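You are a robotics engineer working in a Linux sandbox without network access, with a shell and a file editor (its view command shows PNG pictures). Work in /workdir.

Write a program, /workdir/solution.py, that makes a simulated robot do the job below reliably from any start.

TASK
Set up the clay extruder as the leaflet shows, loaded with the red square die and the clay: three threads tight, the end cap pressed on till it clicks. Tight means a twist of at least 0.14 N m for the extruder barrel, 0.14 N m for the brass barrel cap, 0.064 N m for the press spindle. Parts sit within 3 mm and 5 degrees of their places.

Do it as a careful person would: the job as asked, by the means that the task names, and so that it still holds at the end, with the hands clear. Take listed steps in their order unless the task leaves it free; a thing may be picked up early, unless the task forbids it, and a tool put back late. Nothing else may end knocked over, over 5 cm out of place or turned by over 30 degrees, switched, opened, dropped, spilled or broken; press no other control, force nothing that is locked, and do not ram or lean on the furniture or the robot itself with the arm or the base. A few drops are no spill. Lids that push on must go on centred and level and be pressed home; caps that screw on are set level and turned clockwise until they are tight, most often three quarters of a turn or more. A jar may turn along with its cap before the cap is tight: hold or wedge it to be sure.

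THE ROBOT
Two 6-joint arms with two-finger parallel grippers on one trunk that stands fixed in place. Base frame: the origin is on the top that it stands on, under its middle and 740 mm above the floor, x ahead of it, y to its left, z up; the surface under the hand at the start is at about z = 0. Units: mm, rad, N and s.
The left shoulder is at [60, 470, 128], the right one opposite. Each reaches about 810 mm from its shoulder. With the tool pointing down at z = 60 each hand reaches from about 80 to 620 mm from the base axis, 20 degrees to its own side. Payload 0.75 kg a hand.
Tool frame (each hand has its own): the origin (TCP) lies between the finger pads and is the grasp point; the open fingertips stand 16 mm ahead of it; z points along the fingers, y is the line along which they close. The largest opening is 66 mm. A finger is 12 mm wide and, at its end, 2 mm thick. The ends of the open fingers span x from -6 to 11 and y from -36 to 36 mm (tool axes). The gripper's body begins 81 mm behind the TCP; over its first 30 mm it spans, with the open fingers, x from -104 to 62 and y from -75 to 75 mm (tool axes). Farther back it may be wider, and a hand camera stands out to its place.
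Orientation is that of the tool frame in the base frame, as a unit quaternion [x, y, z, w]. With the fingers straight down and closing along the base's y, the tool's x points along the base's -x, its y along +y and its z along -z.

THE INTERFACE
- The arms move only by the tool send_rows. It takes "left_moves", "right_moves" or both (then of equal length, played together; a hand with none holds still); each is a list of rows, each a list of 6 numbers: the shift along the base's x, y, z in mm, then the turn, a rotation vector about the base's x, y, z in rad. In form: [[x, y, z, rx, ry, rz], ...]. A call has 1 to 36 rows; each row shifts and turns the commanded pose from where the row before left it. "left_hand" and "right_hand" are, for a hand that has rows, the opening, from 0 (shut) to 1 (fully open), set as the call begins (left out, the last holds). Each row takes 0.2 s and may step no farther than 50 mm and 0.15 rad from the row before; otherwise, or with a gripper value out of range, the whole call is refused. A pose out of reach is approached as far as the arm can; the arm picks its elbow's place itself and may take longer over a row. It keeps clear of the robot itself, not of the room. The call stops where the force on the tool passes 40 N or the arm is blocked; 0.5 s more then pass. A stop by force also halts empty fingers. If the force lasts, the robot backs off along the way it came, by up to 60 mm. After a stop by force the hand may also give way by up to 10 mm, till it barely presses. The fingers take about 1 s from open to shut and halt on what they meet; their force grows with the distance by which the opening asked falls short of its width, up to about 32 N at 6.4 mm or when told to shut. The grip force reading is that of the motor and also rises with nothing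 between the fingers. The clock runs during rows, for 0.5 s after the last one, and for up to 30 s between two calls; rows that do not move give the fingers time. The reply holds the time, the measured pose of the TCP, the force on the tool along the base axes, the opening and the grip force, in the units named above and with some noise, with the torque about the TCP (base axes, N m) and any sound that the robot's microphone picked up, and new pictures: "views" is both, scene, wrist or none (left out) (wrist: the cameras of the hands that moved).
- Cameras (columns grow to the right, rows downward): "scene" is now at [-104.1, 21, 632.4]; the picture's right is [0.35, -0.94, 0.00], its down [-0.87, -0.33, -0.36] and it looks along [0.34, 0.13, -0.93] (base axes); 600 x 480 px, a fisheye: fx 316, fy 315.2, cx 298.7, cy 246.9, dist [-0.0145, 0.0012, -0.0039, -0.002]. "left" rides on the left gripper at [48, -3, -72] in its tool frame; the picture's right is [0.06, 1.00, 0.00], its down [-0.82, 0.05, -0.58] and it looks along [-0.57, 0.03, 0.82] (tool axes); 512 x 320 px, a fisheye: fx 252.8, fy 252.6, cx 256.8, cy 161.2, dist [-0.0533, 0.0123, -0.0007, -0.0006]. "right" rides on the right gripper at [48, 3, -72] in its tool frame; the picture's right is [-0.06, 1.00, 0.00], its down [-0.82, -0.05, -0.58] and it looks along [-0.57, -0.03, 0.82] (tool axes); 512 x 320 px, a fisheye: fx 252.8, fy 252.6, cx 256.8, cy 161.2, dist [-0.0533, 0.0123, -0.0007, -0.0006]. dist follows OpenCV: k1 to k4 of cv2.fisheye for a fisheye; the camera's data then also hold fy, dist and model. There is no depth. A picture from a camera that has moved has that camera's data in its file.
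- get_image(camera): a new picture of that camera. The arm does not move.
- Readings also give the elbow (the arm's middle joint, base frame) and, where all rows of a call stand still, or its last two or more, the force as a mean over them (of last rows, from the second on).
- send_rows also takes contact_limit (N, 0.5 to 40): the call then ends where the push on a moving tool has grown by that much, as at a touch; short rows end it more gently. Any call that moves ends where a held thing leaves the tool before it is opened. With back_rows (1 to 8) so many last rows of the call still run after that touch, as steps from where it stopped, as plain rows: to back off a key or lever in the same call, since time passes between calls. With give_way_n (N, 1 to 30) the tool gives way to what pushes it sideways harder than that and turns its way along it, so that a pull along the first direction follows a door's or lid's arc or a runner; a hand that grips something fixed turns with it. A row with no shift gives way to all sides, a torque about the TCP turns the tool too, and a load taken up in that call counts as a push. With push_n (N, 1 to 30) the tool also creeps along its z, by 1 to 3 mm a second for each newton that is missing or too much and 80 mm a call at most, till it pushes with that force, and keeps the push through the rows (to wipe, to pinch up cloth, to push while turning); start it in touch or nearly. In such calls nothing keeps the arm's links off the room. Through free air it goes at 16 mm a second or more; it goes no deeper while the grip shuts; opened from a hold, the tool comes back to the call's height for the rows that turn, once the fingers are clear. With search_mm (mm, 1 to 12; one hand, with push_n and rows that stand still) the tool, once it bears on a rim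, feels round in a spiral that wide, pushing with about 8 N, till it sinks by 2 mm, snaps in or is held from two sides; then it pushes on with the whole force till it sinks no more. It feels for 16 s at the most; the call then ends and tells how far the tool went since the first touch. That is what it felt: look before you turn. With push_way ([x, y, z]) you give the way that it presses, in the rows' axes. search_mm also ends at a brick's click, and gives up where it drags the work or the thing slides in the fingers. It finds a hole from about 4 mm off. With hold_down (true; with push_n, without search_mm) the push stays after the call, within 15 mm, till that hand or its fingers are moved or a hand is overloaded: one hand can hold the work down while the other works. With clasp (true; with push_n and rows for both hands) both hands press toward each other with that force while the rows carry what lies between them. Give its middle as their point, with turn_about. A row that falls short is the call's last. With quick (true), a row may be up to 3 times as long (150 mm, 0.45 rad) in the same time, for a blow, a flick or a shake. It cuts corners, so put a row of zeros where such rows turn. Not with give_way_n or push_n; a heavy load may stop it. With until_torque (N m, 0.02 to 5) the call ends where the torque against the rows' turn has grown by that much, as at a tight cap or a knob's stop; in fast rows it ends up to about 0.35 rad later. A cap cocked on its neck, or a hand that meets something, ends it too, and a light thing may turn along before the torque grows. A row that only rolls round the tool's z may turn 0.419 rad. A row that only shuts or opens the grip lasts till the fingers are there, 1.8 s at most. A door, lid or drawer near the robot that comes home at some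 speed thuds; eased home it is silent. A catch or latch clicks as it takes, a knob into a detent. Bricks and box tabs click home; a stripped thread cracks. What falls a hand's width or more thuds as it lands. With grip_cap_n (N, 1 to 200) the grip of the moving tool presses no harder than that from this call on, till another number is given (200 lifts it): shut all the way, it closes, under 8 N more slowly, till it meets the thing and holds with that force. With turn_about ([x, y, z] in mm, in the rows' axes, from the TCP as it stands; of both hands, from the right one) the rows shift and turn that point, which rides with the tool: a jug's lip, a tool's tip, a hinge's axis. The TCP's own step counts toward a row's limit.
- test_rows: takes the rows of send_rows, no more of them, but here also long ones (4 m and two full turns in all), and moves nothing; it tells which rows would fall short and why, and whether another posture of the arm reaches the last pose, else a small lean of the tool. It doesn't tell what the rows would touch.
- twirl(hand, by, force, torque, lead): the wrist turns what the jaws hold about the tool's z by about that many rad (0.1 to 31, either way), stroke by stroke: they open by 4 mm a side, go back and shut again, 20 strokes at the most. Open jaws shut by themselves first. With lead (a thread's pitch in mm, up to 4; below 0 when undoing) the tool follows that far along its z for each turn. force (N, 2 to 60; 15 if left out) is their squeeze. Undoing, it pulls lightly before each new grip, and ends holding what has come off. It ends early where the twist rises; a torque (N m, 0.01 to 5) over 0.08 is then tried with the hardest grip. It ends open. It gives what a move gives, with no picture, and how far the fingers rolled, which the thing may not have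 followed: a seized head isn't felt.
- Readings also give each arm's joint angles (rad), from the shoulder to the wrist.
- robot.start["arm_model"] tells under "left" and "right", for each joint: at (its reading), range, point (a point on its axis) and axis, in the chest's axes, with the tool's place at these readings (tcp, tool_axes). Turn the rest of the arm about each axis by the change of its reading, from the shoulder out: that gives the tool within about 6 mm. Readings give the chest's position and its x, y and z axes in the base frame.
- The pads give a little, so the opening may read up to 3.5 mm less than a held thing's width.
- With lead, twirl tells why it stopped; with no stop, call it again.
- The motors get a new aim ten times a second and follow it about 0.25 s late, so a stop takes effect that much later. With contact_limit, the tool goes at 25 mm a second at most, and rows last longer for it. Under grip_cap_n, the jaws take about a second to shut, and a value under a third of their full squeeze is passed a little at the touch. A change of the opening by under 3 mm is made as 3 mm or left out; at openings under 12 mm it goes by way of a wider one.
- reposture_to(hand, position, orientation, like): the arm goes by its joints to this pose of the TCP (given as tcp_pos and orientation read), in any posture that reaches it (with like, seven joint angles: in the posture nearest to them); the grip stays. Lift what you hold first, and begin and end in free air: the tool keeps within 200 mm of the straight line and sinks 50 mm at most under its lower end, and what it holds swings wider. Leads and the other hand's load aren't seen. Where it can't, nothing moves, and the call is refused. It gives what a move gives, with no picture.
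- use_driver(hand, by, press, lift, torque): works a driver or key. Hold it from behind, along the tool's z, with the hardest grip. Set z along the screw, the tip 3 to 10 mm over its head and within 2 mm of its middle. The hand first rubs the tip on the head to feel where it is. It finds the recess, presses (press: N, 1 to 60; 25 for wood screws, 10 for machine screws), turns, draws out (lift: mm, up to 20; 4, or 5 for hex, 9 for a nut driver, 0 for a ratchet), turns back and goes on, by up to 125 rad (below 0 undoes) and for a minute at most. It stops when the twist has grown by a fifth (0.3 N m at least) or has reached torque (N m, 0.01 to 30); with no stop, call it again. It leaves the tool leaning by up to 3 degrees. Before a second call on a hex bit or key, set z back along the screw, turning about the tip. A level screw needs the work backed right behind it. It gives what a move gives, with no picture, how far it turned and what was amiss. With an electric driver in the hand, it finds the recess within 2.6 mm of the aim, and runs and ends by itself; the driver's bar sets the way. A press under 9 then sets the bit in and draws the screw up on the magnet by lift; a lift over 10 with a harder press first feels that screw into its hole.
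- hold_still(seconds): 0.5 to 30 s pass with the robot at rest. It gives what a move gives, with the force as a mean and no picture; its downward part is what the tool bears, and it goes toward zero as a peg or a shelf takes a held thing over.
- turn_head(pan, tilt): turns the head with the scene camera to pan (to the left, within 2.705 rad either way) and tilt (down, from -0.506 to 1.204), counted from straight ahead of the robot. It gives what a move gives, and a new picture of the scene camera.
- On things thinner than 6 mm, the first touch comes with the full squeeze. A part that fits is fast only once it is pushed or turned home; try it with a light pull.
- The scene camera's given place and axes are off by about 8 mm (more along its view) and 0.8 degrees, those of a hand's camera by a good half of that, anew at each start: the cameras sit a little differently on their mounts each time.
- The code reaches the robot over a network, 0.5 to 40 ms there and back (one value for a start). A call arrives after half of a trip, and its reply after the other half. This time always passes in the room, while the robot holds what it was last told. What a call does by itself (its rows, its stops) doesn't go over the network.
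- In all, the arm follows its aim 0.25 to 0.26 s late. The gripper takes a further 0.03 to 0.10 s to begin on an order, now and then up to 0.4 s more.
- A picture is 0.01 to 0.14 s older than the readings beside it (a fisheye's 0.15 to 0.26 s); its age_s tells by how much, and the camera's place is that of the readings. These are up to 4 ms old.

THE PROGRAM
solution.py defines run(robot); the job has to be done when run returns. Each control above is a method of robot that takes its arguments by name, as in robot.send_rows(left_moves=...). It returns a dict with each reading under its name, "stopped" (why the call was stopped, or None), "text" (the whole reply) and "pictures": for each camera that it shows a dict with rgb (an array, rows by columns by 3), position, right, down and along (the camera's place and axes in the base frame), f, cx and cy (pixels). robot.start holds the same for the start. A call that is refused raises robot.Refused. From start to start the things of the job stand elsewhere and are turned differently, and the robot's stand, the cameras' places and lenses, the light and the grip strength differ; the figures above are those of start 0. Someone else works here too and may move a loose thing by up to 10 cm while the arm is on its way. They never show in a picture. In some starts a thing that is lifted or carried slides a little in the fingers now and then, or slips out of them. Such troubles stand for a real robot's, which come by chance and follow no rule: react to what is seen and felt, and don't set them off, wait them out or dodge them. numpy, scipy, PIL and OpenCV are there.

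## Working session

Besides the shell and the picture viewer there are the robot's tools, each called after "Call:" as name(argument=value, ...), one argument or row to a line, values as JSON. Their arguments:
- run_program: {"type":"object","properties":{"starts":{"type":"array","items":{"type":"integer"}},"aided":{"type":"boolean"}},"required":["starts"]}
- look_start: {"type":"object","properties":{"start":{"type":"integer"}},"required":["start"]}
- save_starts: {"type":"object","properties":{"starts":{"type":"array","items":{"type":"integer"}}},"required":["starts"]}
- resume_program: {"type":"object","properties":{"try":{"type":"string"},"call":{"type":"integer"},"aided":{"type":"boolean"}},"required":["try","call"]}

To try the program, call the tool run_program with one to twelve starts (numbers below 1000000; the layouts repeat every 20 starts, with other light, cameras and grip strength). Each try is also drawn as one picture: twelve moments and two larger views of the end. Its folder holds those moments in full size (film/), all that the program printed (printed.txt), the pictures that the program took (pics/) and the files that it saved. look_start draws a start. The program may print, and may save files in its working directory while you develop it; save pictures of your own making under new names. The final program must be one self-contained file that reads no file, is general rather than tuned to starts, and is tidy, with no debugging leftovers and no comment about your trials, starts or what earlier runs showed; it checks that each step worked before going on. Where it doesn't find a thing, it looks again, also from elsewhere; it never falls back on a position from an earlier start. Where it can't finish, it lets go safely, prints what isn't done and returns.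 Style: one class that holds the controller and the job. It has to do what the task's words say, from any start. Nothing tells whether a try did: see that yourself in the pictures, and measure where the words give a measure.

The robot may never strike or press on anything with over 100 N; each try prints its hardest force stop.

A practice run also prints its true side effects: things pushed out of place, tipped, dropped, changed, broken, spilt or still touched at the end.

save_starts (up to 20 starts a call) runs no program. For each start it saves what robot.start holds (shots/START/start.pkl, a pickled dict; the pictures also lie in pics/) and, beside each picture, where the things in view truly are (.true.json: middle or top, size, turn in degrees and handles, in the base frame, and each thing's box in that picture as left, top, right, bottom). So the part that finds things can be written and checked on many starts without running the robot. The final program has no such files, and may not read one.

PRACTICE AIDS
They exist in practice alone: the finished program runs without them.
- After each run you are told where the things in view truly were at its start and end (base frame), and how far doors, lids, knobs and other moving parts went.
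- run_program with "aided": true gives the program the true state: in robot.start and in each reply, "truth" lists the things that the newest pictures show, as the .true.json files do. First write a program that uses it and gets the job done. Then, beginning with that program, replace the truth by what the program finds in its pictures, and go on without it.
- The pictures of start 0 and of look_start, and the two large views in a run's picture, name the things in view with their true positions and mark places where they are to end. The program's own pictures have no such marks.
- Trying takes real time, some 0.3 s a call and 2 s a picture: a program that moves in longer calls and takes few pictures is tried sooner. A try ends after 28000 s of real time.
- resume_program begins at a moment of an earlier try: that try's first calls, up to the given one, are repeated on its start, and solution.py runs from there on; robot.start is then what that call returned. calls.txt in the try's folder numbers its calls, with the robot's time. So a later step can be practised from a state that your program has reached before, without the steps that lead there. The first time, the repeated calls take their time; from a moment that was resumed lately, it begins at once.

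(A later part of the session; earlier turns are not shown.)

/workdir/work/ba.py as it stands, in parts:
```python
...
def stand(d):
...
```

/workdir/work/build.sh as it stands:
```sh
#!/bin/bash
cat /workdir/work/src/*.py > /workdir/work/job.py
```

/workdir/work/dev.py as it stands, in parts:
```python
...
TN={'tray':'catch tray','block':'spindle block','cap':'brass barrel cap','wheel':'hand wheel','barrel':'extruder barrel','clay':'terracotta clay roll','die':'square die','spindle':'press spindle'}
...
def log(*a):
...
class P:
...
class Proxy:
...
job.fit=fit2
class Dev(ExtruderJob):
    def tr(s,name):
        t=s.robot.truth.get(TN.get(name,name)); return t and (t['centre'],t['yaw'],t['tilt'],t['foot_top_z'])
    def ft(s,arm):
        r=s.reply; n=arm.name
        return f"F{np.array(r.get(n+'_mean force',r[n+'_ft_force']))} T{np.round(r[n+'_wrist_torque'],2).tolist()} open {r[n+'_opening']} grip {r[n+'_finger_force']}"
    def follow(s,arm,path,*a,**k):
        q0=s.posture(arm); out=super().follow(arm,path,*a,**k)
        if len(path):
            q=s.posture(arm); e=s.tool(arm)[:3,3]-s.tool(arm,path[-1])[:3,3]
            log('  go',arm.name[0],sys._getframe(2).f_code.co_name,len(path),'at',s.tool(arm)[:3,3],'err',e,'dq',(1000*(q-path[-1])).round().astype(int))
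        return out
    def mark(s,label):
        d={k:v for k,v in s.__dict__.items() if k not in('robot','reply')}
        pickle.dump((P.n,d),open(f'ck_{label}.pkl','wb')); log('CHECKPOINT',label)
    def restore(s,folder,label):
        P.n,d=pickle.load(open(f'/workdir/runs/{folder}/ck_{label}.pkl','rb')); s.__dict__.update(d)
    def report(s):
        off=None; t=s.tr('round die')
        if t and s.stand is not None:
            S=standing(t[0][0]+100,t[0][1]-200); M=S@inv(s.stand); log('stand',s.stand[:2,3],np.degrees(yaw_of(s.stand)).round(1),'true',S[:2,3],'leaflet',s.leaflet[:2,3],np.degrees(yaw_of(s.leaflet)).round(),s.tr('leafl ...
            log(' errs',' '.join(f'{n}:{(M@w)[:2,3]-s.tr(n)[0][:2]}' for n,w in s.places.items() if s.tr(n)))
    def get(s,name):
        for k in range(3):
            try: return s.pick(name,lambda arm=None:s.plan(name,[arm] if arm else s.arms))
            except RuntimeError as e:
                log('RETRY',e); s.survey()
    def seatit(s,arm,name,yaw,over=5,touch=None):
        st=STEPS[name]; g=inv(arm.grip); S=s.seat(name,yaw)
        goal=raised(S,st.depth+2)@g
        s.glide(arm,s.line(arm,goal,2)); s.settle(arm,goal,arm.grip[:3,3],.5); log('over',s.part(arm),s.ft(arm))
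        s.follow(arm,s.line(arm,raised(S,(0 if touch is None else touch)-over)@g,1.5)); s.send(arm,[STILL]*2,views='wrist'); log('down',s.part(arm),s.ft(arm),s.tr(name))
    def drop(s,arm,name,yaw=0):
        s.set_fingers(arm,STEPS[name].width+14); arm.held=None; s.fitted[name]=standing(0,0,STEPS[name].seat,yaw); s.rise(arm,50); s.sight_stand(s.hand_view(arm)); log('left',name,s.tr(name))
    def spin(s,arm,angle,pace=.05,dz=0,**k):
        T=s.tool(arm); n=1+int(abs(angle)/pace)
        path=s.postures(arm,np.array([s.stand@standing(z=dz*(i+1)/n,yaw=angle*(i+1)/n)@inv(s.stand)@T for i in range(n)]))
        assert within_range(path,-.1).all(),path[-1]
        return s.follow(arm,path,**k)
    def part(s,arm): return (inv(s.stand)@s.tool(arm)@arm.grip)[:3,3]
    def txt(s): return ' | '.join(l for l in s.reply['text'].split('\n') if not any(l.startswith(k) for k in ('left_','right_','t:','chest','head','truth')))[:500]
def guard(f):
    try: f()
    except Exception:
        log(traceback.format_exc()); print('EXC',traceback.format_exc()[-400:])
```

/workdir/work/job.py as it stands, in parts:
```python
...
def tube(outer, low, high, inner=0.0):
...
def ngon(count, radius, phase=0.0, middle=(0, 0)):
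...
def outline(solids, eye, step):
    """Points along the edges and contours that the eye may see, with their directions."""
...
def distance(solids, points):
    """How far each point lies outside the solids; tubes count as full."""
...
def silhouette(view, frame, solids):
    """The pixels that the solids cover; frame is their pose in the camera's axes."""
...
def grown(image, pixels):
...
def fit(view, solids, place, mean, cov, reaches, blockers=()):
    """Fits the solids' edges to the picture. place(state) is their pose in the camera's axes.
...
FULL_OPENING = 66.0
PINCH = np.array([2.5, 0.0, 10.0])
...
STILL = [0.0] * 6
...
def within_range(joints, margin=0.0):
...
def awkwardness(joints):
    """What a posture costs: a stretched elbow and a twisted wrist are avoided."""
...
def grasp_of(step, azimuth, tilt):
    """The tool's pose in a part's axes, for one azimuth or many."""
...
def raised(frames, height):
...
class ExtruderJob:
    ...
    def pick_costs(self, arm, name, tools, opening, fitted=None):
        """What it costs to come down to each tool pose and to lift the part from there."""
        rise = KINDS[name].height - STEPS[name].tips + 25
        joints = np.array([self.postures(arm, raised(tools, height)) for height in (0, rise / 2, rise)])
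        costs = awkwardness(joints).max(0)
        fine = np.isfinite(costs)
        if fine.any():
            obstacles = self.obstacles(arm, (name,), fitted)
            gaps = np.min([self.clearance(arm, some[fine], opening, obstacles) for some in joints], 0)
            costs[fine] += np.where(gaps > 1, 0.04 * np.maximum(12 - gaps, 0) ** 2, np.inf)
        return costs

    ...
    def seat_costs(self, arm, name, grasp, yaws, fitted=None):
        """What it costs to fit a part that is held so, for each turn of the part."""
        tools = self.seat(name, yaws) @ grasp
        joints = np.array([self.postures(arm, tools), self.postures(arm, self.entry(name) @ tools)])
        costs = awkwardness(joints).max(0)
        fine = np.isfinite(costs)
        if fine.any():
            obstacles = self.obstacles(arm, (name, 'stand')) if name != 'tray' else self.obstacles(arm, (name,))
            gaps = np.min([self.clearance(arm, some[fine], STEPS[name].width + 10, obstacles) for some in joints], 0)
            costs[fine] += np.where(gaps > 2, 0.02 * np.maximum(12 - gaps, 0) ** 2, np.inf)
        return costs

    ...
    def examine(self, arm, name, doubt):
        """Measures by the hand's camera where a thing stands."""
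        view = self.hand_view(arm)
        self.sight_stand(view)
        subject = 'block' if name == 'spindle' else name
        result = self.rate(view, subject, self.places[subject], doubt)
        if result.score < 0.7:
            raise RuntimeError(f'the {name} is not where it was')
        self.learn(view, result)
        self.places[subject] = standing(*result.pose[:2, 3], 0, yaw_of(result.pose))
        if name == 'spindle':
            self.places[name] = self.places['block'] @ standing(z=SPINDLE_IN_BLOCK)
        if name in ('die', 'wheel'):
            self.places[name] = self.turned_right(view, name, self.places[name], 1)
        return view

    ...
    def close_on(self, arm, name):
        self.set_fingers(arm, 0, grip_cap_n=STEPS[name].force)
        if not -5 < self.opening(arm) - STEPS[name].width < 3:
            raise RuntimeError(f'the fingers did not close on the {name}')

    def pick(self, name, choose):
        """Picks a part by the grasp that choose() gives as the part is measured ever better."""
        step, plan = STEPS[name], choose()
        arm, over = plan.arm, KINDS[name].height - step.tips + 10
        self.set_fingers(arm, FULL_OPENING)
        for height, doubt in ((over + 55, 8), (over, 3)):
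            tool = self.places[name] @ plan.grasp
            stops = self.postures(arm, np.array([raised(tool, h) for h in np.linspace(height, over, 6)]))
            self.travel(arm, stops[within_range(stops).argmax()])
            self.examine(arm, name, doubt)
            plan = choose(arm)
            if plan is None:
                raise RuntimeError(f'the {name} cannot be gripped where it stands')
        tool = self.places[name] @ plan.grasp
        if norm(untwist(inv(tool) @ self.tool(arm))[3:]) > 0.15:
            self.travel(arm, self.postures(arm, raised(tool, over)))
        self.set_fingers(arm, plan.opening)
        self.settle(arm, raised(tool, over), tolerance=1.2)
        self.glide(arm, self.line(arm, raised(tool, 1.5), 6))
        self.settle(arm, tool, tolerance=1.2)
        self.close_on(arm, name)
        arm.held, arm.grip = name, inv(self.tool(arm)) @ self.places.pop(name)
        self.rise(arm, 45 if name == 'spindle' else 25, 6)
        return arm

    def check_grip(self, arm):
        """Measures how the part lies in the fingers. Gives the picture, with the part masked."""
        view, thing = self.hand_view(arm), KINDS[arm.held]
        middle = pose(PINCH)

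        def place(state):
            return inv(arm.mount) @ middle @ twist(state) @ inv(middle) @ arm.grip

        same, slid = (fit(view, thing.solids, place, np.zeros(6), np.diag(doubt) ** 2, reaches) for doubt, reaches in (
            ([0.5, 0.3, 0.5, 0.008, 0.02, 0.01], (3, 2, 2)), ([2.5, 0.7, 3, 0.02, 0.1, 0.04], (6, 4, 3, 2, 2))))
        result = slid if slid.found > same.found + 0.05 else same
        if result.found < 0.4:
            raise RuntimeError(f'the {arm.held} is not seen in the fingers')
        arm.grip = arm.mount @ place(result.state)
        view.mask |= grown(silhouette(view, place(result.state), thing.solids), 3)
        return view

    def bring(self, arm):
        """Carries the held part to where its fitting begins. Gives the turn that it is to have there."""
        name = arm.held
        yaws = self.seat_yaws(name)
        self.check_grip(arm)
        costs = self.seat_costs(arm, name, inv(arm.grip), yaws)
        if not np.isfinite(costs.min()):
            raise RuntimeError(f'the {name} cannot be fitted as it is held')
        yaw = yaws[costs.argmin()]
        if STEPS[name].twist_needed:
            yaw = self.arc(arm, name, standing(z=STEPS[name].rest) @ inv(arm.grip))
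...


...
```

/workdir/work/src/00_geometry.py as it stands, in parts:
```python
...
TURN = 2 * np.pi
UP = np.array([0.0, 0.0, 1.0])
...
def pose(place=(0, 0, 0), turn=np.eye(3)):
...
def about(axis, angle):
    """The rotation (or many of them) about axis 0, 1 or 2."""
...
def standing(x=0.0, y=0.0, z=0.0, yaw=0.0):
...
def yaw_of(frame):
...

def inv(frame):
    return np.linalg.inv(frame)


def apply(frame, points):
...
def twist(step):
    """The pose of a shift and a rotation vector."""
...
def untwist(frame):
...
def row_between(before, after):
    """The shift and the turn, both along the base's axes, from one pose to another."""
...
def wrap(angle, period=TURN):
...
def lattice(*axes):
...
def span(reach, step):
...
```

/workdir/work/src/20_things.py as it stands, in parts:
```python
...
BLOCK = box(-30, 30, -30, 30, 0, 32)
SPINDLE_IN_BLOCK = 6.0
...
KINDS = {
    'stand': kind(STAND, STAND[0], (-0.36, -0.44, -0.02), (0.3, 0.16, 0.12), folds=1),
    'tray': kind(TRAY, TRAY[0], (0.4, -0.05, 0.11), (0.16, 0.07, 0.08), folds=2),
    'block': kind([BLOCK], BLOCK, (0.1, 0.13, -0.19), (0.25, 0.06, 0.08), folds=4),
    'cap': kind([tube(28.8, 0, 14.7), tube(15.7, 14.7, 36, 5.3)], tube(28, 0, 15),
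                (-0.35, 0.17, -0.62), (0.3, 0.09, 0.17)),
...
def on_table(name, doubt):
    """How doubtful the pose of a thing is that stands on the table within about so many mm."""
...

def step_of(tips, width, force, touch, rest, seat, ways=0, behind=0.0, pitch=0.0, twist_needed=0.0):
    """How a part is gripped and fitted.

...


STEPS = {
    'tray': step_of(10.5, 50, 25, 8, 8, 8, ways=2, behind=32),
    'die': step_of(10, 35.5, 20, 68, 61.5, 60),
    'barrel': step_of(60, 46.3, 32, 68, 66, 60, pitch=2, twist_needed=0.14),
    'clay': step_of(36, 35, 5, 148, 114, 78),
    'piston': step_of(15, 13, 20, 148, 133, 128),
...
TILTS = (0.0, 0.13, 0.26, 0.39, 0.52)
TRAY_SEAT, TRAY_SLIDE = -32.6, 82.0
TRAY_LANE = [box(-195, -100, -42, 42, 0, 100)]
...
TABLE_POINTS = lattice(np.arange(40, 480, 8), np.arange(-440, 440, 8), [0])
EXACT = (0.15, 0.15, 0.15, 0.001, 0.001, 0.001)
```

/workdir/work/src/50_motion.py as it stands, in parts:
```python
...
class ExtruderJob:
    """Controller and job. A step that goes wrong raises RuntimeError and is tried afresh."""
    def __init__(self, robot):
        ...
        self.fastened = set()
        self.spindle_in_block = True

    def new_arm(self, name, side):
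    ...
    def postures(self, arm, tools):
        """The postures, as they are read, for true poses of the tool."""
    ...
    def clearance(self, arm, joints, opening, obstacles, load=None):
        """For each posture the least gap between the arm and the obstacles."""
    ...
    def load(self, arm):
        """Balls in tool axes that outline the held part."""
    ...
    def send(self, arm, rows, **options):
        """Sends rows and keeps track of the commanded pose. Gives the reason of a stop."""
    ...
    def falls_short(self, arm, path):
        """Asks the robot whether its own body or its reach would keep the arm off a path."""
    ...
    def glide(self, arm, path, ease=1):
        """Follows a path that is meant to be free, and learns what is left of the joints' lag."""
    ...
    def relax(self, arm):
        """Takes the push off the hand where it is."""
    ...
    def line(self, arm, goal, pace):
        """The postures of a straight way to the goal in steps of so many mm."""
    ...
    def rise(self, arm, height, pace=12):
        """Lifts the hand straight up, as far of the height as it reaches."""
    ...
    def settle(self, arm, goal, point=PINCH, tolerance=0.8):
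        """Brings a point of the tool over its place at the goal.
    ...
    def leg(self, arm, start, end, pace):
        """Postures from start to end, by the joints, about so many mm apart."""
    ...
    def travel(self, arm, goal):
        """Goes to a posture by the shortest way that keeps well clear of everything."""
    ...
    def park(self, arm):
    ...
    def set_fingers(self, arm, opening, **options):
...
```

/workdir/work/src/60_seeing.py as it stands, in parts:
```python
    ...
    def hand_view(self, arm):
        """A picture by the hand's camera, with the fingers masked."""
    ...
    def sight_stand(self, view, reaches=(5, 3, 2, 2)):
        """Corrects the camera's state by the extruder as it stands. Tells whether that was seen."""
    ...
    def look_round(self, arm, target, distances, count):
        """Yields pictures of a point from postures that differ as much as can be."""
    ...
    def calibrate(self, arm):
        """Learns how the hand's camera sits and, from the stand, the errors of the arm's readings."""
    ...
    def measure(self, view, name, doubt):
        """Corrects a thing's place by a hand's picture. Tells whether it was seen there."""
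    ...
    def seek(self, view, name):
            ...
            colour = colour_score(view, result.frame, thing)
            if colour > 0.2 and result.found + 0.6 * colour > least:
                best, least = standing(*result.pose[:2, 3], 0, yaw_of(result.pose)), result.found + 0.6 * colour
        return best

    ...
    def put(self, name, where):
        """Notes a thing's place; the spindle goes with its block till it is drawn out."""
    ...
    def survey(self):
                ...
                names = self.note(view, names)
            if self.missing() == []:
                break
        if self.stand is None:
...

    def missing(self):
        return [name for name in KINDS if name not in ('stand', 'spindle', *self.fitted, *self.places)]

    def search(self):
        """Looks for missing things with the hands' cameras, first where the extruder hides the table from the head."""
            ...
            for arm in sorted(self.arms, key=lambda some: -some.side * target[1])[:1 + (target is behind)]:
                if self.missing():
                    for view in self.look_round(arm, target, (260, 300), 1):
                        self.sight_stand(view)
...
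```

```bash
cd /workdir/work; cat > src/70_handling.py <<'EOF'
    # -------- choosing grasps

    def pick_costs(self, arm, name, tools, opening):
        """What it costs to come down to each tool pose and to lift the part from there."""
        joints = np.array([self.postures(arm, raised(tools, share * (headroom(name) + 15))) for share in (0, 0.5, 1)])
        costs = awkwardness(joints).max(0)
        for posture in arm.shunned:
            costs += 12 * np.exp(-(norm(joints[0] - posture, axis=1) / 0.25) ** 2)
        fine = np.isfinite(costs)
        if fine.any():
            obstacles = self.obstacles(arm, (name,))
            gaps = np.min([self.clearance(arm, some[fine], opening, obstacles) for some in joints], 0)
            costs[fine] += np.where(gaps > 1, 0.04 * np.maximum(12 - gaps, 0) ** 2, np.inf)
        return costs

    def seat_yaws(self, name):
        """The turns that a part may have on the extruder."""
        if name == 'wheel' and 'spindle' in self.fitted:
            return yaw_of(self.fitted['spindle']) + TURN / 12 + np.arange(6) * TURN / 6
        return np.linspace(0, TURN, {'tray': 2, 'die': 4}.get(name, 72), endpoint=False)

    def nearest_yaw(self, name, yaw):
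        return yaw + min(wrap(self.seat_yaws(name) - yaw), key=abs)

    def seat_costs(self, arm, name, grasp, yaws):
        """What it costs to fit a part that is held so, for each turn of the part."""
        joints = np.array([self.postures(arm, self.stand @ where(name, yaws) @ grasp) for where in (resting, entering)])
        costs = awkwardness(joints).max(0)
        fine = np.isfinite(costs)
        if fine.any():
            obstacles = self.obstacles(arm, (name,) if name == 'tray' else (name, 'stand'))
            gaps = np.min([self.clearance(arm, some[fine], STEPS[name].width + 10, obstacles) for some in joints], 0)
            costs[fine] += np.where(gaps > 2, 0.02 * np.maximum(12 - gaps, 0) ** 2, np.inf)
        return costs

    def fitting_costs(self, arm, name, tilt, azimuths):
        """What it costs to fit a part that is gripped from each azimuth; a thread needs room to turn."""
        costs = self.seat_costs(arm, name, grasp_of(STEPS[name], 0, tilt), np.linspace(0, TURN, 72, endpoint=False))
        turned = np.round((azimuths[:, None] + self.seat_yaws(name)) / TURN * 72).astype(int) % 72
        return costs[turned].min(1) + (25 / max(np.isfinite(costs).sum() - 8, 0.01) if STEPS[name].pitch else 0)

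    def plan(self, name, arms, where, to_fit=True):
        """The best way to pick a part that stands so and, if asked, to fit it with the same grasp."""
        step, best = STEPS[name], Record(cost=100.0, arm=None)
        azimuths = np.linspace(0, TURN, step.ways or 24, endpoint=False)
        for arm in arms:
            for tilt in TILTS:
                grasps = grasp_of(step, azimuths, tilt)
                common = 2.5 * tilt + 0.05 * abs(self.postures(arm, where @ grasps) - self.posture(arm))[:, 5]
                common += self.fitting_costs(arm, name, tilt, azimuths) if to_fit else 0
                for spare, extra in ((18, 0), (9, 0.6)):
                    opening = min(step.width + spare, FULL_OPENING)
                    costs = self.pick_costs(arm, name, where @ grasps, opening) + common + extra
                    if costs.min() < best.cost:
                        best = Record(cost=costs.min(), arm=arm, grasp=grasps[costs.argmin()], opening=opening)
        return best

    def choose(self, name, arms, to_fit):
        """The best plan that the robot's own body allows."""
        for _ in range(10):
            plan = self.plan(name, arms, self.places[name], to_fit)
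            if plan.arm is None:
                break
            arm, tool = plan.arm, self.places[name] @ plan.grasp
            above, plan.posture = self.postures(arm, np.array([raised(tool, headroom(name) + 15), raised(tool, -2)]))
            if not self.falls_short(arm, [*self.leg(arm, self.posture(arm), above, 80), plan.posture]):
                return plan
            arm.shunned.append(plan.posture)
        raise RuntimeError(f'the {name} cannot be gripped where it stands')

    # -------- picking and carrying

    def hover(self, arm, tool, highest, lowest):
        """Goes over a tool pose, as high between two heights as the arm reaches."""
        stops = self.postures(arm, np.array([raised(tool, height) for height in np.linspace(highest, lowest, 6)]))
        fine = within_range(stops)
        self.travel(arm, stops[fine.argmax() if fine.any() else -1])

    def examine(self, arm, name, doubt):
        """Measures by the hand's camera where a part stands."""
        view, mounted = self.hand_view(arm), self.mounted(name)
        subject = 'block' if name == 'spindle' and self.spindle_in_block else name
        self.sight_stand(view)
        if not self.measure(view, subject, on_extruder(name) if mounted else on_table(subject, doubt)):
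            self.refuted.append((subject, self.places.pop(subject)))
            self.places.pop(name, None)
            raise RuntimeError(f'the {name} is not where it was')
        if not mounted:
            self.put(subject, grounded(self.places[subject]))

    def close_on(self, arm, name):
        self.set_fingers(arm, 0, grip_cap_n=STEPS[name].force)
        if not -5 < self.opening(arm) - STEPS[name].width < 3:
            raise RuntimeError(f'the fingers did not close on the {name}')

    def take(self, name, to_fit):
        """Grips a part, choosing the grasp anew as the part is measured ever better. Gives the arm."""
        plan, over = self.choose(name, self.arms, to_fit), headroom(name)
        arm = plan.arm
        self.park(self.other(arm))
        for height, doubt in ((over + 55, 8), (over, 3)):
            self.set_fingers(arm, FULL_OPENING if height > over else plan.opening)
            self.hover(arm, self.places[name] @ plan.grasp, height, over)
            self.examine(arm, name, doubt)
            plan = self.choose(name, [arm], to_fit)
        tool = self.places[name] @ plan.grasp
        arm.shunned.append(plan.posture)
        self.set_fingers(arm, plan.opening)
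        if norm(row_between(tool, self.tool(arm))[3:]) > 0.15:
            self.hover(arm, tool, over, over)
        self.settle(arm, raised(tool, over), tolerance=1.2)
        self.glide(arm, self.line(arm, raised(tool, 1.5), 6))
        self.settle(arm, tool, tolerance=1.2)
        self.close_on(arm, name)
        arm.shunned.pop()
        arm.held, arm.grip = name, inv(self.tool(arm)) @ self.places.pop(name)
        self.spindle_in_block &= name != 'spindle'
        return arm

    def pick(self, name, to_fit):
        arm = self.take(name, to_fit)
        self.rise(arm, 45 if name == 'spindle' else 25, 6)
        return arm

    def check_grip(self, arm):
        """Measures how the part lies in the fingers. Gives the picture, with the part masked."""
        view, thing = self.hand_view(arm), KINDS[arm.held]
        middle = pose(PINCH)

        def place(state):
            return inv(arm.mount) @ middle @ twist(state) @ inv(middle) @ arm.grip

        same, slid = (fit(view, thing.solids, place, np.zeros(6), np.diag(doubt) ** 2, reaches) for doubt, reaches in (
            ([0.5, 0.3, 0.5, 0.008, 0.02, 0.01], (3, 2, 2)), ([2.5, 0.7, 3, 0.02, 0.1, 0.04], (6, 4, 3, 2, 2))))
        result = slid if slid.found > same.found + 0.05 else same
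        if result.found < 0.4:
            raise RuntimeError(f'the {arm.held} is not seen in the fingers')
        arm.grip = arm.mount @ place(result.state)
        view.mask |= grown(silhouette(view, place(result.state), thing.solids), 3)
        return view

    def carry(self, arm, goal):
        """Carries the held part to a pose in the stand's axes, correcting by the hand's camera on the way down."""
        goal = self.stand @ goal
        self.hover(arm, goal @ inv(arm.grip), 30, 0)
        self.sight_stand(self.check_grip(arm))
        self.glide(arm, self.line(arm, raised(goal, 1.5) @ inv(arm.grip), 6))
        for _ in range(2):
            self.sight_stand(self.check_grip(arm))
            self.settle(arm, goal @ inv(arm.grip), arm.grip[:3, 3], 1.5)

    def bring(self, arm):
        """Carries the held part to where its fitting begins. Gives the turn that it has there."""
        name = arm.held
        self.check_grip(arm)
        yaws = self.seat_yaws(name)
        costs = self.seat_costs(arm, name, inv(arm.grip), yaws)
        if STEPS[name].pitch:
            strokes = self.strokes(arm, name, resting(name) @ inv(arm.grip), yaws)
            costs += 2 * abs(strokes - 0.75 * strokes.max())
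        if not np.isfinite(costs.min()):
            raise RuntimeError(f'the {name} cannot be fitted as it is held')
        self.carry(arm, entering(name, yaws[costs.argmin()]))
        return yaws[costs.argmin()]

    def let_go(self, arm, where):
        """Opens the fingers on a part that has been set at a pose in the stand's axes, and lifts the hand off it."""
        name = arm.held
        self.relax(arm)
        self.set_fingers(arm, STEPS[name].width + 14)
        arm.held, self.places[name] = None, self.stand @ where
        self.rise(arm, headroom(name) + 25)

    def free_spot(self, arm):
        """Where to set the held part aside: well clear of everything and handy for a hand that can fit it."""
        name, yaws = arm.held, np.linspace(0, TURN, 24, endpoint=False)
        spots = lattice(np.arange(120, 460, 20), span(400, 20), [0])
        others = self.obstacles(arm) + [([tube(85, 0, 250)] + TRAY_LANE * ('tray' not in self.fitted), self.stand)]
        room = np.min([distance(solids, apply(inv(where), spots + 4 * UP)) for solids, where in others], 0)
        crowding = 0.002 * np.maximum(55 + breadth(name) - room, 0) ** 2 + 100 * (room < 12 + breadth(name))
        order, best, least = crowding + abs(spots[:, 1]) / 150, None, 100
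        for _ in range(16):
            index = order.argmin()
            order[norm(spots - spots[index], axis=1) < 45] = np.inf
            options = pose(spots[index], about(2, yaws))
            costs = self.pick_costs(arm, name, options @ inv(arm.grip), STEPS[name].width + 14) + crowding[index]
            if costs.min() < least:
                cost = costs.min() + min(self.plan(name, self.arms, options[costs.argmin()]).cost, 20)
                best, least = (options[costs.argmin()], cost) if cost < least else (best, least)
        if best is None:
            raise RuntimeError(f'there is no free place for the {name}')
        return best

    def set_aside(self, arm):
        """Sets the held part on a free spot of the table, or the spindle back into its block."""
        if arm.held == 'spindle':
            yaws = np.linspace(0, TURN, 24, endpoint=False)
            options = self.places['block'] @ pose(SPINDLE_IN_BLOCK * UP, about(2, yaws))
            goal, touch = options[self.pick_costs(arm, 'spindle', options @ inv(arm.grip), 36).argmin()], BLOCK.high
        else:
            goal, touch = self.free_spot(arm), 0
        goal = inv(self.stand) @ goal
        self.carry(arm, raised(goal, touch - goal[2, 3] + 12))
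        if not self.lower(arm, goal, touch):
            raise RuntimeError(f'the {arm.held} does not go down')
        self.spindle_in_block |= arm.held == 'spindle'
        self.let_go(arm, goal)

EOF
cat > src/80_fitting.py <<'EOF'
    # -------- fitting

    def held_at(self, arm):
        """The held part's pose in the stand's axes."""
        return inv(self.stand) @ self.tool(arm) @ arm.grip

    def holding_at(self, arm, places, yaws):
        """The postures that give the held part these places and turns in the stand's axes."""
        return self.postures(arm, self.stand @ pose(places, about(2, yaws)) @ inv(arm.grip))

    def lower(self, arm, goal, touch):
        """Sets the held part down at a pose in the stand's axes. Tells whether it got there.

        The soft arm is told to go a little deeper, which presses gently. A part that bears on a rim, which it
        can from the height touch on, is rubbed round in growing circles till it slips in.
        """
        middle, rest, yaw, deeper = goal[:3, 3] * (1, 1, 0), goal[2, 3], yaw_of(goal), 6.0
        over = self.stand @ raised(goal, touch + 2.5 - rest) @ inv(arm.grip)
        self.glide(arm, self.line(arm, over, 2))
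        self.settle(arm, over, arm.grip[:3, 3])
        places = np.outer(np.arange(self.held_at(arm)[2, 3], rest - deeper, -1.5), UP)
        for radius in (2, 3.5, 5, 0):
            self.follow(arm, self.holding_at(arm, middle + places, yaw))
            height = self.held_at(arm)[2, 3] - deeper
            if height + deeper < rest + 1.4:
                return True
            places = np.vstack([np.c_[ngon(12, radius), np.full(12, height)],
                                np.outer(np.arange(height, rest - deeper, -2.5), UP)])
        return False

    def slide(self, arm, yaw):
        """Slides the held tray into the stand's tunnel as far as the back wall. Tells whether it got there."""
        start, seat = self.held_at(arm)[0, 3], resting('tray')[:3, 3]
        if start < seat[0] - 30:
            front = (inv(self.held_at(arm)) @ pose(self.held_at(arm)[:3, 3] + (65, 0, 0)))[:3, 3]
            mouth = self.stand @ standing(seat[0] - 64, 0, seat[2] + 4, yaw) @ inv(arm.grip)
            self.glide(arm, self.line(arm, mouth, 4))
            self.settle(arm, mouth, apply(arm.grip, front))
            start = self.held_at(arm)[0, 3]
        for end in (max(start, seat[0] - 46), seat[0] + 2.5):
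            places = np.linspace((start, 0, seat[2] + 4), (end, 0, seat[2] + 3), 2 + int((end - start) / 3))
            self.follow(arm, self.holding_at(arm, places, yaw))
            start = self.held_at(arm)[0, 3]
            if start < end - 7:
                return False
        self.follow(arm, self.holding_at(arm, np.linspace(places[-1], seat + (2, 0, -3), 4), yaw))
        return True

    def strokes(self, arm, name, tool, yaws):
        """How far clockwise a hand can follow a part from each turn; tool is its pose at the turn 0."""
        turns = np.linspace(TURN, 0, 72, endpoint=False)
        joints = self.postures(arm, self.stand @ pose(turn=about(2, turns)) @ tool)
        fine = within_range(joints, 0.1)
        fine[fine] = self.clearance(arm, joints[fine], STEPS[name].width + 14, self.obstacles(arm, ('stand',))) > 10
        firsts = np.round(-np.asarray(yaws) / TURN * 72).astype(int)
        return np.maximum(np.cumprod(fine[(firsts[:, None] + np.arange(72)) % 72], 1).sum(1) - 1, 0) * TURN / 72

    def regrip(self, arm, height):
        """Opens the fingers, swings back round the part and grips it anew. Gives its turn and the next stroke."""
        name, step = arm.held, STEPS[arm.held]
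        self.relax(arm)
        self.set_fingers(arm, step.width + 14)
        yaws, holds = self.seat_yaws(name), [grasp_of(step, 0, tilt) for tilt in TILTS]
        strokes = np.array([self.strokes(arm, name, raised(hold, height), yaws) for hold in holds])
        best = np.argmax(strokes.max(1) - 1.7 * np.array(TILTS))
        yaw, stroke, arm.grip = yaws[strokes[best].argmax()], strokes[best].max(), inv(holds[best])
        back = self.holding_at(arm, height * UP, yaw - np.linspace(stroke, 0, 2 + int(stroke / 0.17)))
        back = back[abs(back - self.posture(arm)).sum(1).argmin():]
        self.glide(arm, np.vstack([self.line(arm, self.tool(arm, back[0]), 6), back]))
        self.settle(arm, self.tool(arm, back[-1]), tolerance=1.2)
        self.close_on(arm, name)
        return yaw, stroke

    def screw(self, arm, yaw):
        """Turns the held part clockwise, stroke by stroke, until it is tight.

        Where the thread's end is due or a twist has been felt, it goes in small steps, till the twist has
        grown well beyond what is needed.
        """
        name, step, small = arm.held, STEPS[arm.held], 0.08
        length = (step.rest - step.seat) / step.pitch * TURN
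        stroke = self.strokes(arm, name, resting(name) @ inv(arm.grip), [yaw])[0]
        turned, wary_till, felt = 0.0, 0.0, [FREE_TWIST] * 3

        def height(angle):
            return step.rest - step.pitch * np.minimum(angle, length) / TURN

        while turned < length + 1.5 * TURN:
            if stroke < small / 2:
                yaw, stroke = self.regrip(arm, height(turned))
            wary = turned < wary_till or turned > length - 1.2
            reach = min(stroke, small if wary else min(length - turned - 1.1, 1.5))
            turns = np.linspace(0, reach, 2 + int(reach / 0.085))[1:]
            path = self.holding_at(arm, np.outer(height(turned + turns) - 4 * (turned < 1), UP), yaw - turns)
            if self.follow(arm, path, **({} if wary else {'until_torque': 0.2})):
                turned += max(wrap(yaw - yaw_of(self.held_at(arm))), small)
                stroke, wary_till = 0.0, turned + 0.6
                continue
            yaw, stroke, turned = yaw - reach, stroke - reach, turned + reach
            felt.append(self.reply[arm.name + '_wrist_torque'][2])
            excess = np.array(felt[-5:]) - np.percentile(felt, 40) - step.twist_needed
            self.trace(arm, name, turned, felt, excess)
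            if wary and (excess[-1] > 0.17 or (excess > 0.06).sum() >= 3):
                return
        raise RuntimeError(f'the {name} does not get tight')

    def press(self, arm):
        pass

    def inspect(self, arm, name):
        """Looks at how a part sits on the extruder, from elsewhere too if need be, and notes it as fitted if it is."""
        def views():
            yield self.hand_view(arm)
            yield from self.look_round(arm, self.places[name][:3, 3] + KINDS[name].height * UP, (150, 200, 250), 3)

        for view in views():
            self.sight_stand(view)
            if self.measure(view, name, on_extruder(name)):
                break
        else:
            del self.places[name]
            raise RuntimeError(f'the {name} is not seen on the extruder')
        seen = inv(self.stand) @ self.places[name]
        yaw = self.nearest_yaw(name, yaw_of(seen))
        seat = standing(*resting(name)[:2, 3], STEPS[name].seat, yaw)
        off = untwist(inv(seat) @ seen)
        self.trace2(arm, name, off)
        if abs(off[:3]).max() < 1.8 and norm(off[3:]) < 0.055 and (name in self.fastened or name not in FASTENED):
            self.fitted[name] = seen if name == 'tray' else seat @ standing(yaw=off[5])
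            del self.places[name]

    def install(self, arm, yaw):
        """Fits the held part, which is at its entry or already on the extruder, lets go and looks at it."""
        name, step = arm.held, STEPS[arm.held]
        if not (self.slide(arm, yaw) if name == 'tray' else self.lower(arm, resting(name, yaw), step.touch)):
            raise RuntimeError(f'the {name} does not go in')
        if step.pitch:
            self.screw(arm, yaw)
            self.fastened.add(name)
        if name == 'end cap':
            self.press(arm)
        self.let_go(arm, standing(*resting(name)[:2, 3], step.seat, yaw_of(self.held_at(arm))))
        self.inspect(arm, name)

EOF
cat > src/90_job.py <<'EOF'
    # -------- the job

    def free_hand(self, arm, keep):
        """After a setback: opens an empty hand or leaves a part that is in; another is set aside, unless kept."""
        name = arm.held
        if name is not None:
            self.send(arm, [STILL] * 3)
            at, seat = self.held_at(arm), resting(name)
            if self.opening(arm) < STEPS[name].width - 6:
                arm.held = None
            elif norm((at - seat)[:2, 3]) < 6 and at[2, 3] < seat[2, 3] + 2:
                self.let_go(arm, standing(*seat[:2, 3], at[2, 3], yaw_of(at)))
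            else:
                self.withdraw(arm)
                if not keep:
                    self.set_aside(arm)
        elif self.opening(arm) < FULL_OPENING - 5 and self.reply[arm.name + '_finger_force'] > 2:
            self.set_fingers(arm, self.opening(arm) + 10)

    def withdraw(self, arm):
        """Takes a held part back out of the extruder."""
        self.relax(arm)
        at, entry = self.held_at(arm), entering(arm.held)
        if norm(at[:2, 3]) < 100 and at[2, 3] < entry[2, 3] + 5 * (arm.held == 'tray'):
            self.glide(arm, self.line(arm, self.stand @ pose((entry - at)[:3, 3]) @ at @ inv(arm.grip), 4))

    def take_stock(self, keep):
        """Frees the hands and finds out how everything stands."""
        for arm in self.arms:
            self.free_hand(arm, keep)
        if any(arm.held for arm in self.arms):
            return
        for arm in self.arms:
            self.park(arm)
        self.survey()
        for arm in self.arms:
            if not arm.calibrated:
                self.calibrate(arm)
        self.search()
        for name in [name for name in STEPS if self.mounted(name)]:
            self.inspect(min(self.arms, key=lambda some: norm(some.shoulder - self.stand[:3, 3])), name)

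    def in_the_way(self, name):
        """A part that has to be set aside first: one in the tray's lane, or this one if no hand can fit it from there."""
        if name == 'tray':
            for other in STEPS:
                if other in self.places and other not in ('tray', 'spindle'):
                    if distance(TRAY_LANE, apply(inv(self.stand), self.places[other][:3, 3] + UP)) < breadth(other):
                        return other
        limit = 100 if name == 'spindle' or name in self.moved else 5
        return name if self.plan(name, self.arms, self.places[name]).cost >= limit else None

    def advance(self, name):
        """Does what comes next for a part."""
        arm = next((arm for arm in self.arms if arm.held == name), None)
        if arm is not None:
            self.install(arm, self.bring(arm))
        elif name not in self.places:
            raise RuntimeError(f'the {name} is not found')
        elif self.mounted(name):
            arm = self.take(name, False)
            self.install(arm, self.nearest_yaw(name, yaw_of(self.held_at(arm))))
        else:
            other = self.in_the_way(name)
            arm = self.pick(other or name, not other)
            if other:
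                self.set_aside(arm)
                self.moved.add(other)
            else:
                self.install(arm, self.bring(arm))

    def fit_part(self, name):
        """Tells whether the part got fitted. After each setback stock is taken anew."""
        for attempt in range(14):
            try:
                if not self.informed:
                    self.take_stock(keep=attempt % 3 != 2 and name in [arm.held for arm in self.arms])
                    self.informed = True
                if name not in self.fitted:
                    self.advance(name)
            except (RuntimeError, self.robot.Refused) as setback:
                self.setback(setback)
                self.informed = False
            if name in self.fitted:
                return True
        return False

    def setback(self, setback):
        print(f'Setback: {setback}.')

    def run(self):
        done = all(self.fit_part(name) for name in STEPS)
        for arm in self.arms:
            for action in (lambda: self.free_hand(arm, keep=False), lambda: self.park(arm)):
                try:
                    action()
                except (RuntimeError, self.robot.Refused) as setback:
                    self.setback(setback)
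        print('The extruder is set up.' if done else
              'Not done: ' + ', '.join(name for name in STEPS if name not in self.fitted) + '.')


def run(robot):
    ExtruderJob(robot).run()
EOF
python - <<'EOF'
def sub(f,a,b,n=1):
    s=open(f).read(); assert s.count(a)>=1,(f,a); open(f,'w').write(s.replace(a,b) if n==0 else s.replace(a,b,n))
f='src/20_things.py'
sub(f,'''def step_of(''','''def on_extruder(name):
    """How doubtful the pose of a part is that has been set on the extruder."""
    if name == 'tray':
        return 4, 2, 0.3, 0.005, 0.005, 0.04
    return 0.5, 0.5, 3, 0.02, 0.02, 0.1 if KINDS[name].folds else 1e-4


def breadth(name):
    """How far a thing reaches from its axis."""
    return norm(outline(KINDS[name].solids, UP, 16)[0][:, :2], axis=1).max()


def step_of(''')
sub(f,'''EXACT = (0.15, 0.15, 0.15, 0.001, 0.001, 0.001)
''','''EXACT = (0.15, 0.15, 0.15, 0.001, 0.001, 0.001)
FASTENED = ('barrel', 'cap', 'spindle', 'end cap')
FREE_TWIST = 0.06


def resting(name, yaw=0.0):
    """Where the hand sets a part down, in the stand's axes, for one turn or many."""
    return pose((TRAY_SEAT * (name == 'tray'), 0, STEPS[name].rest), about(2, yaw))


def entering(name, yaw=0.0):
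    """Where a part's fitting begins."""
    return pose(((TRAY_SEAT - TRAY_SLIDE) * (name == 'tray'), 0, STEPS[name].touch + 6), about(2, yaw))


def headroom(name):
    """How far over its grasp the hand clears a part."""
    return KINDS[name].height - STEPS[name].tips + 10
''')
sub('src/00_geometry.py','''def inv(frame):''','''def grounded(frame):
    return standing(*frame[:2, 3], 0, yaw_of(frame))


def inv(frame):''')
f='src/50_motion.py'
sub(f,'''        self.spindle_in_block = True
''','''        self.moved = set()
        self.refuted = []
        self.spindle_in_block = True
        self.informed = False
''')
f='src/60_seeing.py'
sub(f,'''            if colour > 0.2 and result.found + 0.6 * colour > least:
                best, least = standing(*result.pose[:2, 3], 0, yaw_of(result.pose)), result.found + 0.6 * colour
''','''            score = result.found + 0.6 * colour
            score -= 0.2 * any(other == name and norm((old - result.pose)[:2, 3]) < 10 for other, old in self.refuted)
            if colour > 0.2 and score > least:
                best, least = grounded(result.pose), score
''')
sub(f,'''            if self.missing() == []:
                break''','''            if not self.missing():
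                break''')
sub(f,'''    def missing(self):
        return [name for name in KINDS if name not in ('stand', 'spindle', *self.fitted, *self.places)]
''','''    def missing(self):
        """The things whose places are not known."""
        return [name for name in KINDS if name not in ('stand', 'spindle', *self.fitted, *self.places)]
''')
sub(f,"                if self.missing():\n","                if any(name not in self.fitted and name not in self.places for name in STEPS):\n")
EOF
./build.sh; python - <<'EOF'
s=open('dev.py').read(); i=s.index('class Dev'); k=s.index('def guard')
s=s[:i]+'''class Dev(ExtruderJob):
    def tr(s,name):
        t=s.robot.truth.get(TN.get(name,name)); return t and (t['centre'],t['yaw'],t['tilt'],t['foot_top_z'])
    def ft(s,arm):
        r=s.reply; n=arm.name
        return f"F{np.array(r.get(n+'_mean force',r[n+'_ft_force']))} T{np.round(r[n+'_wrist_torque'],2).tolist()} open {r[n+'_opening']} grip {r[n+'_finger_force']}"
    def follow(s,arm,path,*a,**k):
        q0=s.posture(arm); out=super().follow(arm,path,*a,**k)
        if len(path):
            q=s.posture(arm); e=s.tool(arm)[:3,3]-s.tool(arm,path[-1])[:3,3]
            f=sys._getframe(1); f=f.f_back if f.f_code.co_name=='glide' else f
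            log('  go',arm.name[0],f.f_code.co_name,len(path),'at',s.tool(arm)[:3,3],'err',e,'dq',(1000*(q-path[-1])).round().astype(int))
        return out
    def mark(s,label):
        d={k:v for k,v in s.__dict__.items() if k not in('robot','reply')}
        pickle.dump((P.n,d),open(f'ck_{label}.pkl','wb')); log('CHECKPOINT',label)
    def restore(s,folder,label):
        P.n,d=pickle.load(open(f'/workdir/runs/{folder}/ck_{label}.pkl','rb')); s.__dict__.update(d)
    def foot(s,arm): return s.held_at(arm)[:3,3]
    def trace(s,arm,name,turned,felt,excess):
        log('  tw',name,round(turned/TURN,3),felt[-1],round(excess[-1],2),s.foot(arm),s.opening(arm))
    def trace2(s,arm,name,off):
        log('INSPECT',name,off[:3],np.degrees(off[3:]),'truth',s.tr(name),'stand',s.stand[:2,3])
    def setback(s,e):
        log('SETBACK',e,'<',' '.join(f.name for f in traceback.extract_tb(e.__traceback__)[1:]))
    def advance(s,name):
        s.mark(f'{P.n}'); log('ADVANCE',name,'t',s.reply['t']); super().advance(name)
    def take(s,name,to_fit):
        arm=super().take(name,to_fit); T=s.tool(arm)
        log('TOOK',name,arm.name,'fit' if to_fit else 'aside','at',(T@arm.grip)[:3,3],'tilt %.2f'%np.arccos(-T[2,2]),s.ft(arm),s.tr(name)); return arm
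    def check_grip(s,arm):
        g=arm.grip; v=super().check_grip(arm); d=untwist(inv(g)@arm.grip)
        if norm(d[:3])>1.5 or norm(d[3:])>.04: log('SLID',arm.held,d[:3],np.degrees(d[3:]),s.tr(arm.held))
        return v
    def lower(s,arm,goal,touch):
        n=P.n; ok=super().lower(arm,goal,touch); log('LOWER',arm.held,ok,P.n-n,s.foot(arm),s.ft(arm)); return ok
    def screw(s,arm,yaw):
        super().screw(arm,yaw); log('TIGHT',arm.held,s.ft(arm))
    def survey(s):
        super().survey(); log('SURVEY missing',s.missing())
    def txt(s): return ' | '.join(l for l in s.reply['text'].split('\\n') if not any(l.startswith(k) for k in ('left_','right_','t:','chest','head','truth')))[:500]
'''+s[k:]
open('dev.py','w').write(s)
EOF
cat > ../solution.py <<'EOF'
import sys; sys.path.insert(0,'/workdir/work')
from dev import *
class J(Dev):
    def press(j,arm):
        j.mark('press'); q=j.posture(arm); name='end cap'
        for f in (5,10,15,20,25,30):
            j.follow(arm,[q],ease=4,push=f,views='wrist'); log('push',f,j.foot(arm),j.ft(arm),j.tr(name),j.txt()[60:])
        j.fastened.add(name)
def run(robot):
    j=J(Proxy(robot))
    def go():
        j.restore('024_start0','pre_wheel'); j.spindle_in_block=False
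        for a in j.arms: a.shunned=[]; a.calibrated=True
        j.run()
    guard(go)
EOF
grep -n "^43[3-7]" ../runs/024_start0/calls.txt | cut -c1-150
```

```text
433:433 914.9 s send_rows
434:434 915.8 s send_rows
435:435 920.8 s send_rows
436:436 922.1 s send_rows
437:437 925.5 s send_rows
```

```bash
cd /workdir/work; python - <<'EOF'
def sub(f,a,b,n=1):
    s=open(f).read(); assert s.count(a)>=1,(f,a); open(f,'w').write(s.replace(a,b) if n==0 else s.replace(a,b,n))
f='src/90_job.py'
s=open(f).read(); i=s.index('    def free_hand'); k=s.index('    def withdraw')
s=s[:i]+'''    def free_hand(self, arm, keep):
        """After a setback: leaves a part that is in, opens an empty hand, and sets a held part aside unless it is kept."""
        name = arm.held
        self.relax(arm)
        if name is not None:
            at, seat = self.held_at(arm), resting(name)
            if norm((at - seat)[:2, 3]) < 6 and at[2, 3] < seat[2, 3] + 2:
                return self.let_go(arm, standing(*seat[:2, 3], at[2, 3], yaw_of(at)))
            if self.opening(arm) > STEPS[name].width - 6:
                self.withdraw(arm)
                return None if keep else self.set_aside(arm)
        arm.held = None
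        self.set_fingers(arm, self.opening(arm) + 10)

'''+s[k:]
open(f,'w').write(s)
sub(f,'''        self.relax(arm)
        at, entry''','''        at, entry''')
sub(f,'''            self.inspect(min(self.arms, key=lambda some: norm(some.shoulder - self.stand[:3, 3])), name)
''','''            self.inspect(self.nearest_arm(), name)

    def nearest_arm(self):
        return min(self.arms, key=lambda arm: norm(arm.shoulder - self.stand[:3, 3]))
''')
sub(f,'''            raise RuntimeError(f'the {name} is not found')
''','''            self.places[name] = self.stand @ resting(name, self.seat_yaws(name)[0])
            self.inspect(self.nearest_arm(), name)
''')
EOF
./build.sh; python -c "import job"
```

```text
(no output)
```

Call:
resume_program(
  try="024_start0",
  call=435,
  aided=true,
)

```text
start 0: the program ran to its end; ended at 1088 s after 120 calls; force stops 0; side effects: none; picture: runs/026_start0/film.png
truly, at the start (base frame, mm): catch tray middle [354.0, 218.0, 9.0], turned -155.0 degrees; square die middle [488.0, 328.0, 9.0], turned -71.0 degrees; terracotta clay roll middle [33.0, 147.0, 25.0], turned 127.0 degrees; piston middle [124.0, 51.0, 16.0], turned -53.0 degrees; hand wheel middle [221.0, -119.0, 7.0], turned -129.0 degrees; extruder barrel middle [344.0, 399.0, 44.0], turned 6.0 degrees; brass barrel cap middle [275.0, 95.0, 18.0], turned 75.0 degrees; press spindle middle [322.0, -168.0, 51.0], turned -82.0 degrees; end cap middle [205.0, -241.0, 8.0], turned 87.0 degrees; spindle block middle [322.0, -168.0, 16.0], turned -82.0 degrees; round die middle [250.0, 180.0, 9.0], turned -90.0 degrees; triangle die middle [250.0, 320.0, 9.0], turned -90.0 degrees; leaflet middle [610.0, 28.0, 133.0], turned -93.0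 degrees
truly, at the end (base frame, mm): catch tray middle [354.0, 218.0, 9.0], turned -155.0 degrees; hand wheel middle [351.0, -20.0, 235.0], turned -174.0 degrees; extruder barrel middle [350.0, -20.0, 104.0], turned -3.0 degrees; brass barrel cap middle [350.0, -20.0, 157.0], turned 101.0 degrees; press spindle middle [350.0, -20.0, 207.0], turned -54.0 degrees; end cap middle [350.0, -20.0, 250.0], turned 70.0 degrees; triangle die middle [250.0, 320.0, 9.0], turned -90.0 degrees; round die middle [250.0, 180.0, 9.0], turned -90.0 degrees; spindle block middle [322.0, -168.0, 16.0], turned -82.0 degrees
The extruder is set up.
```

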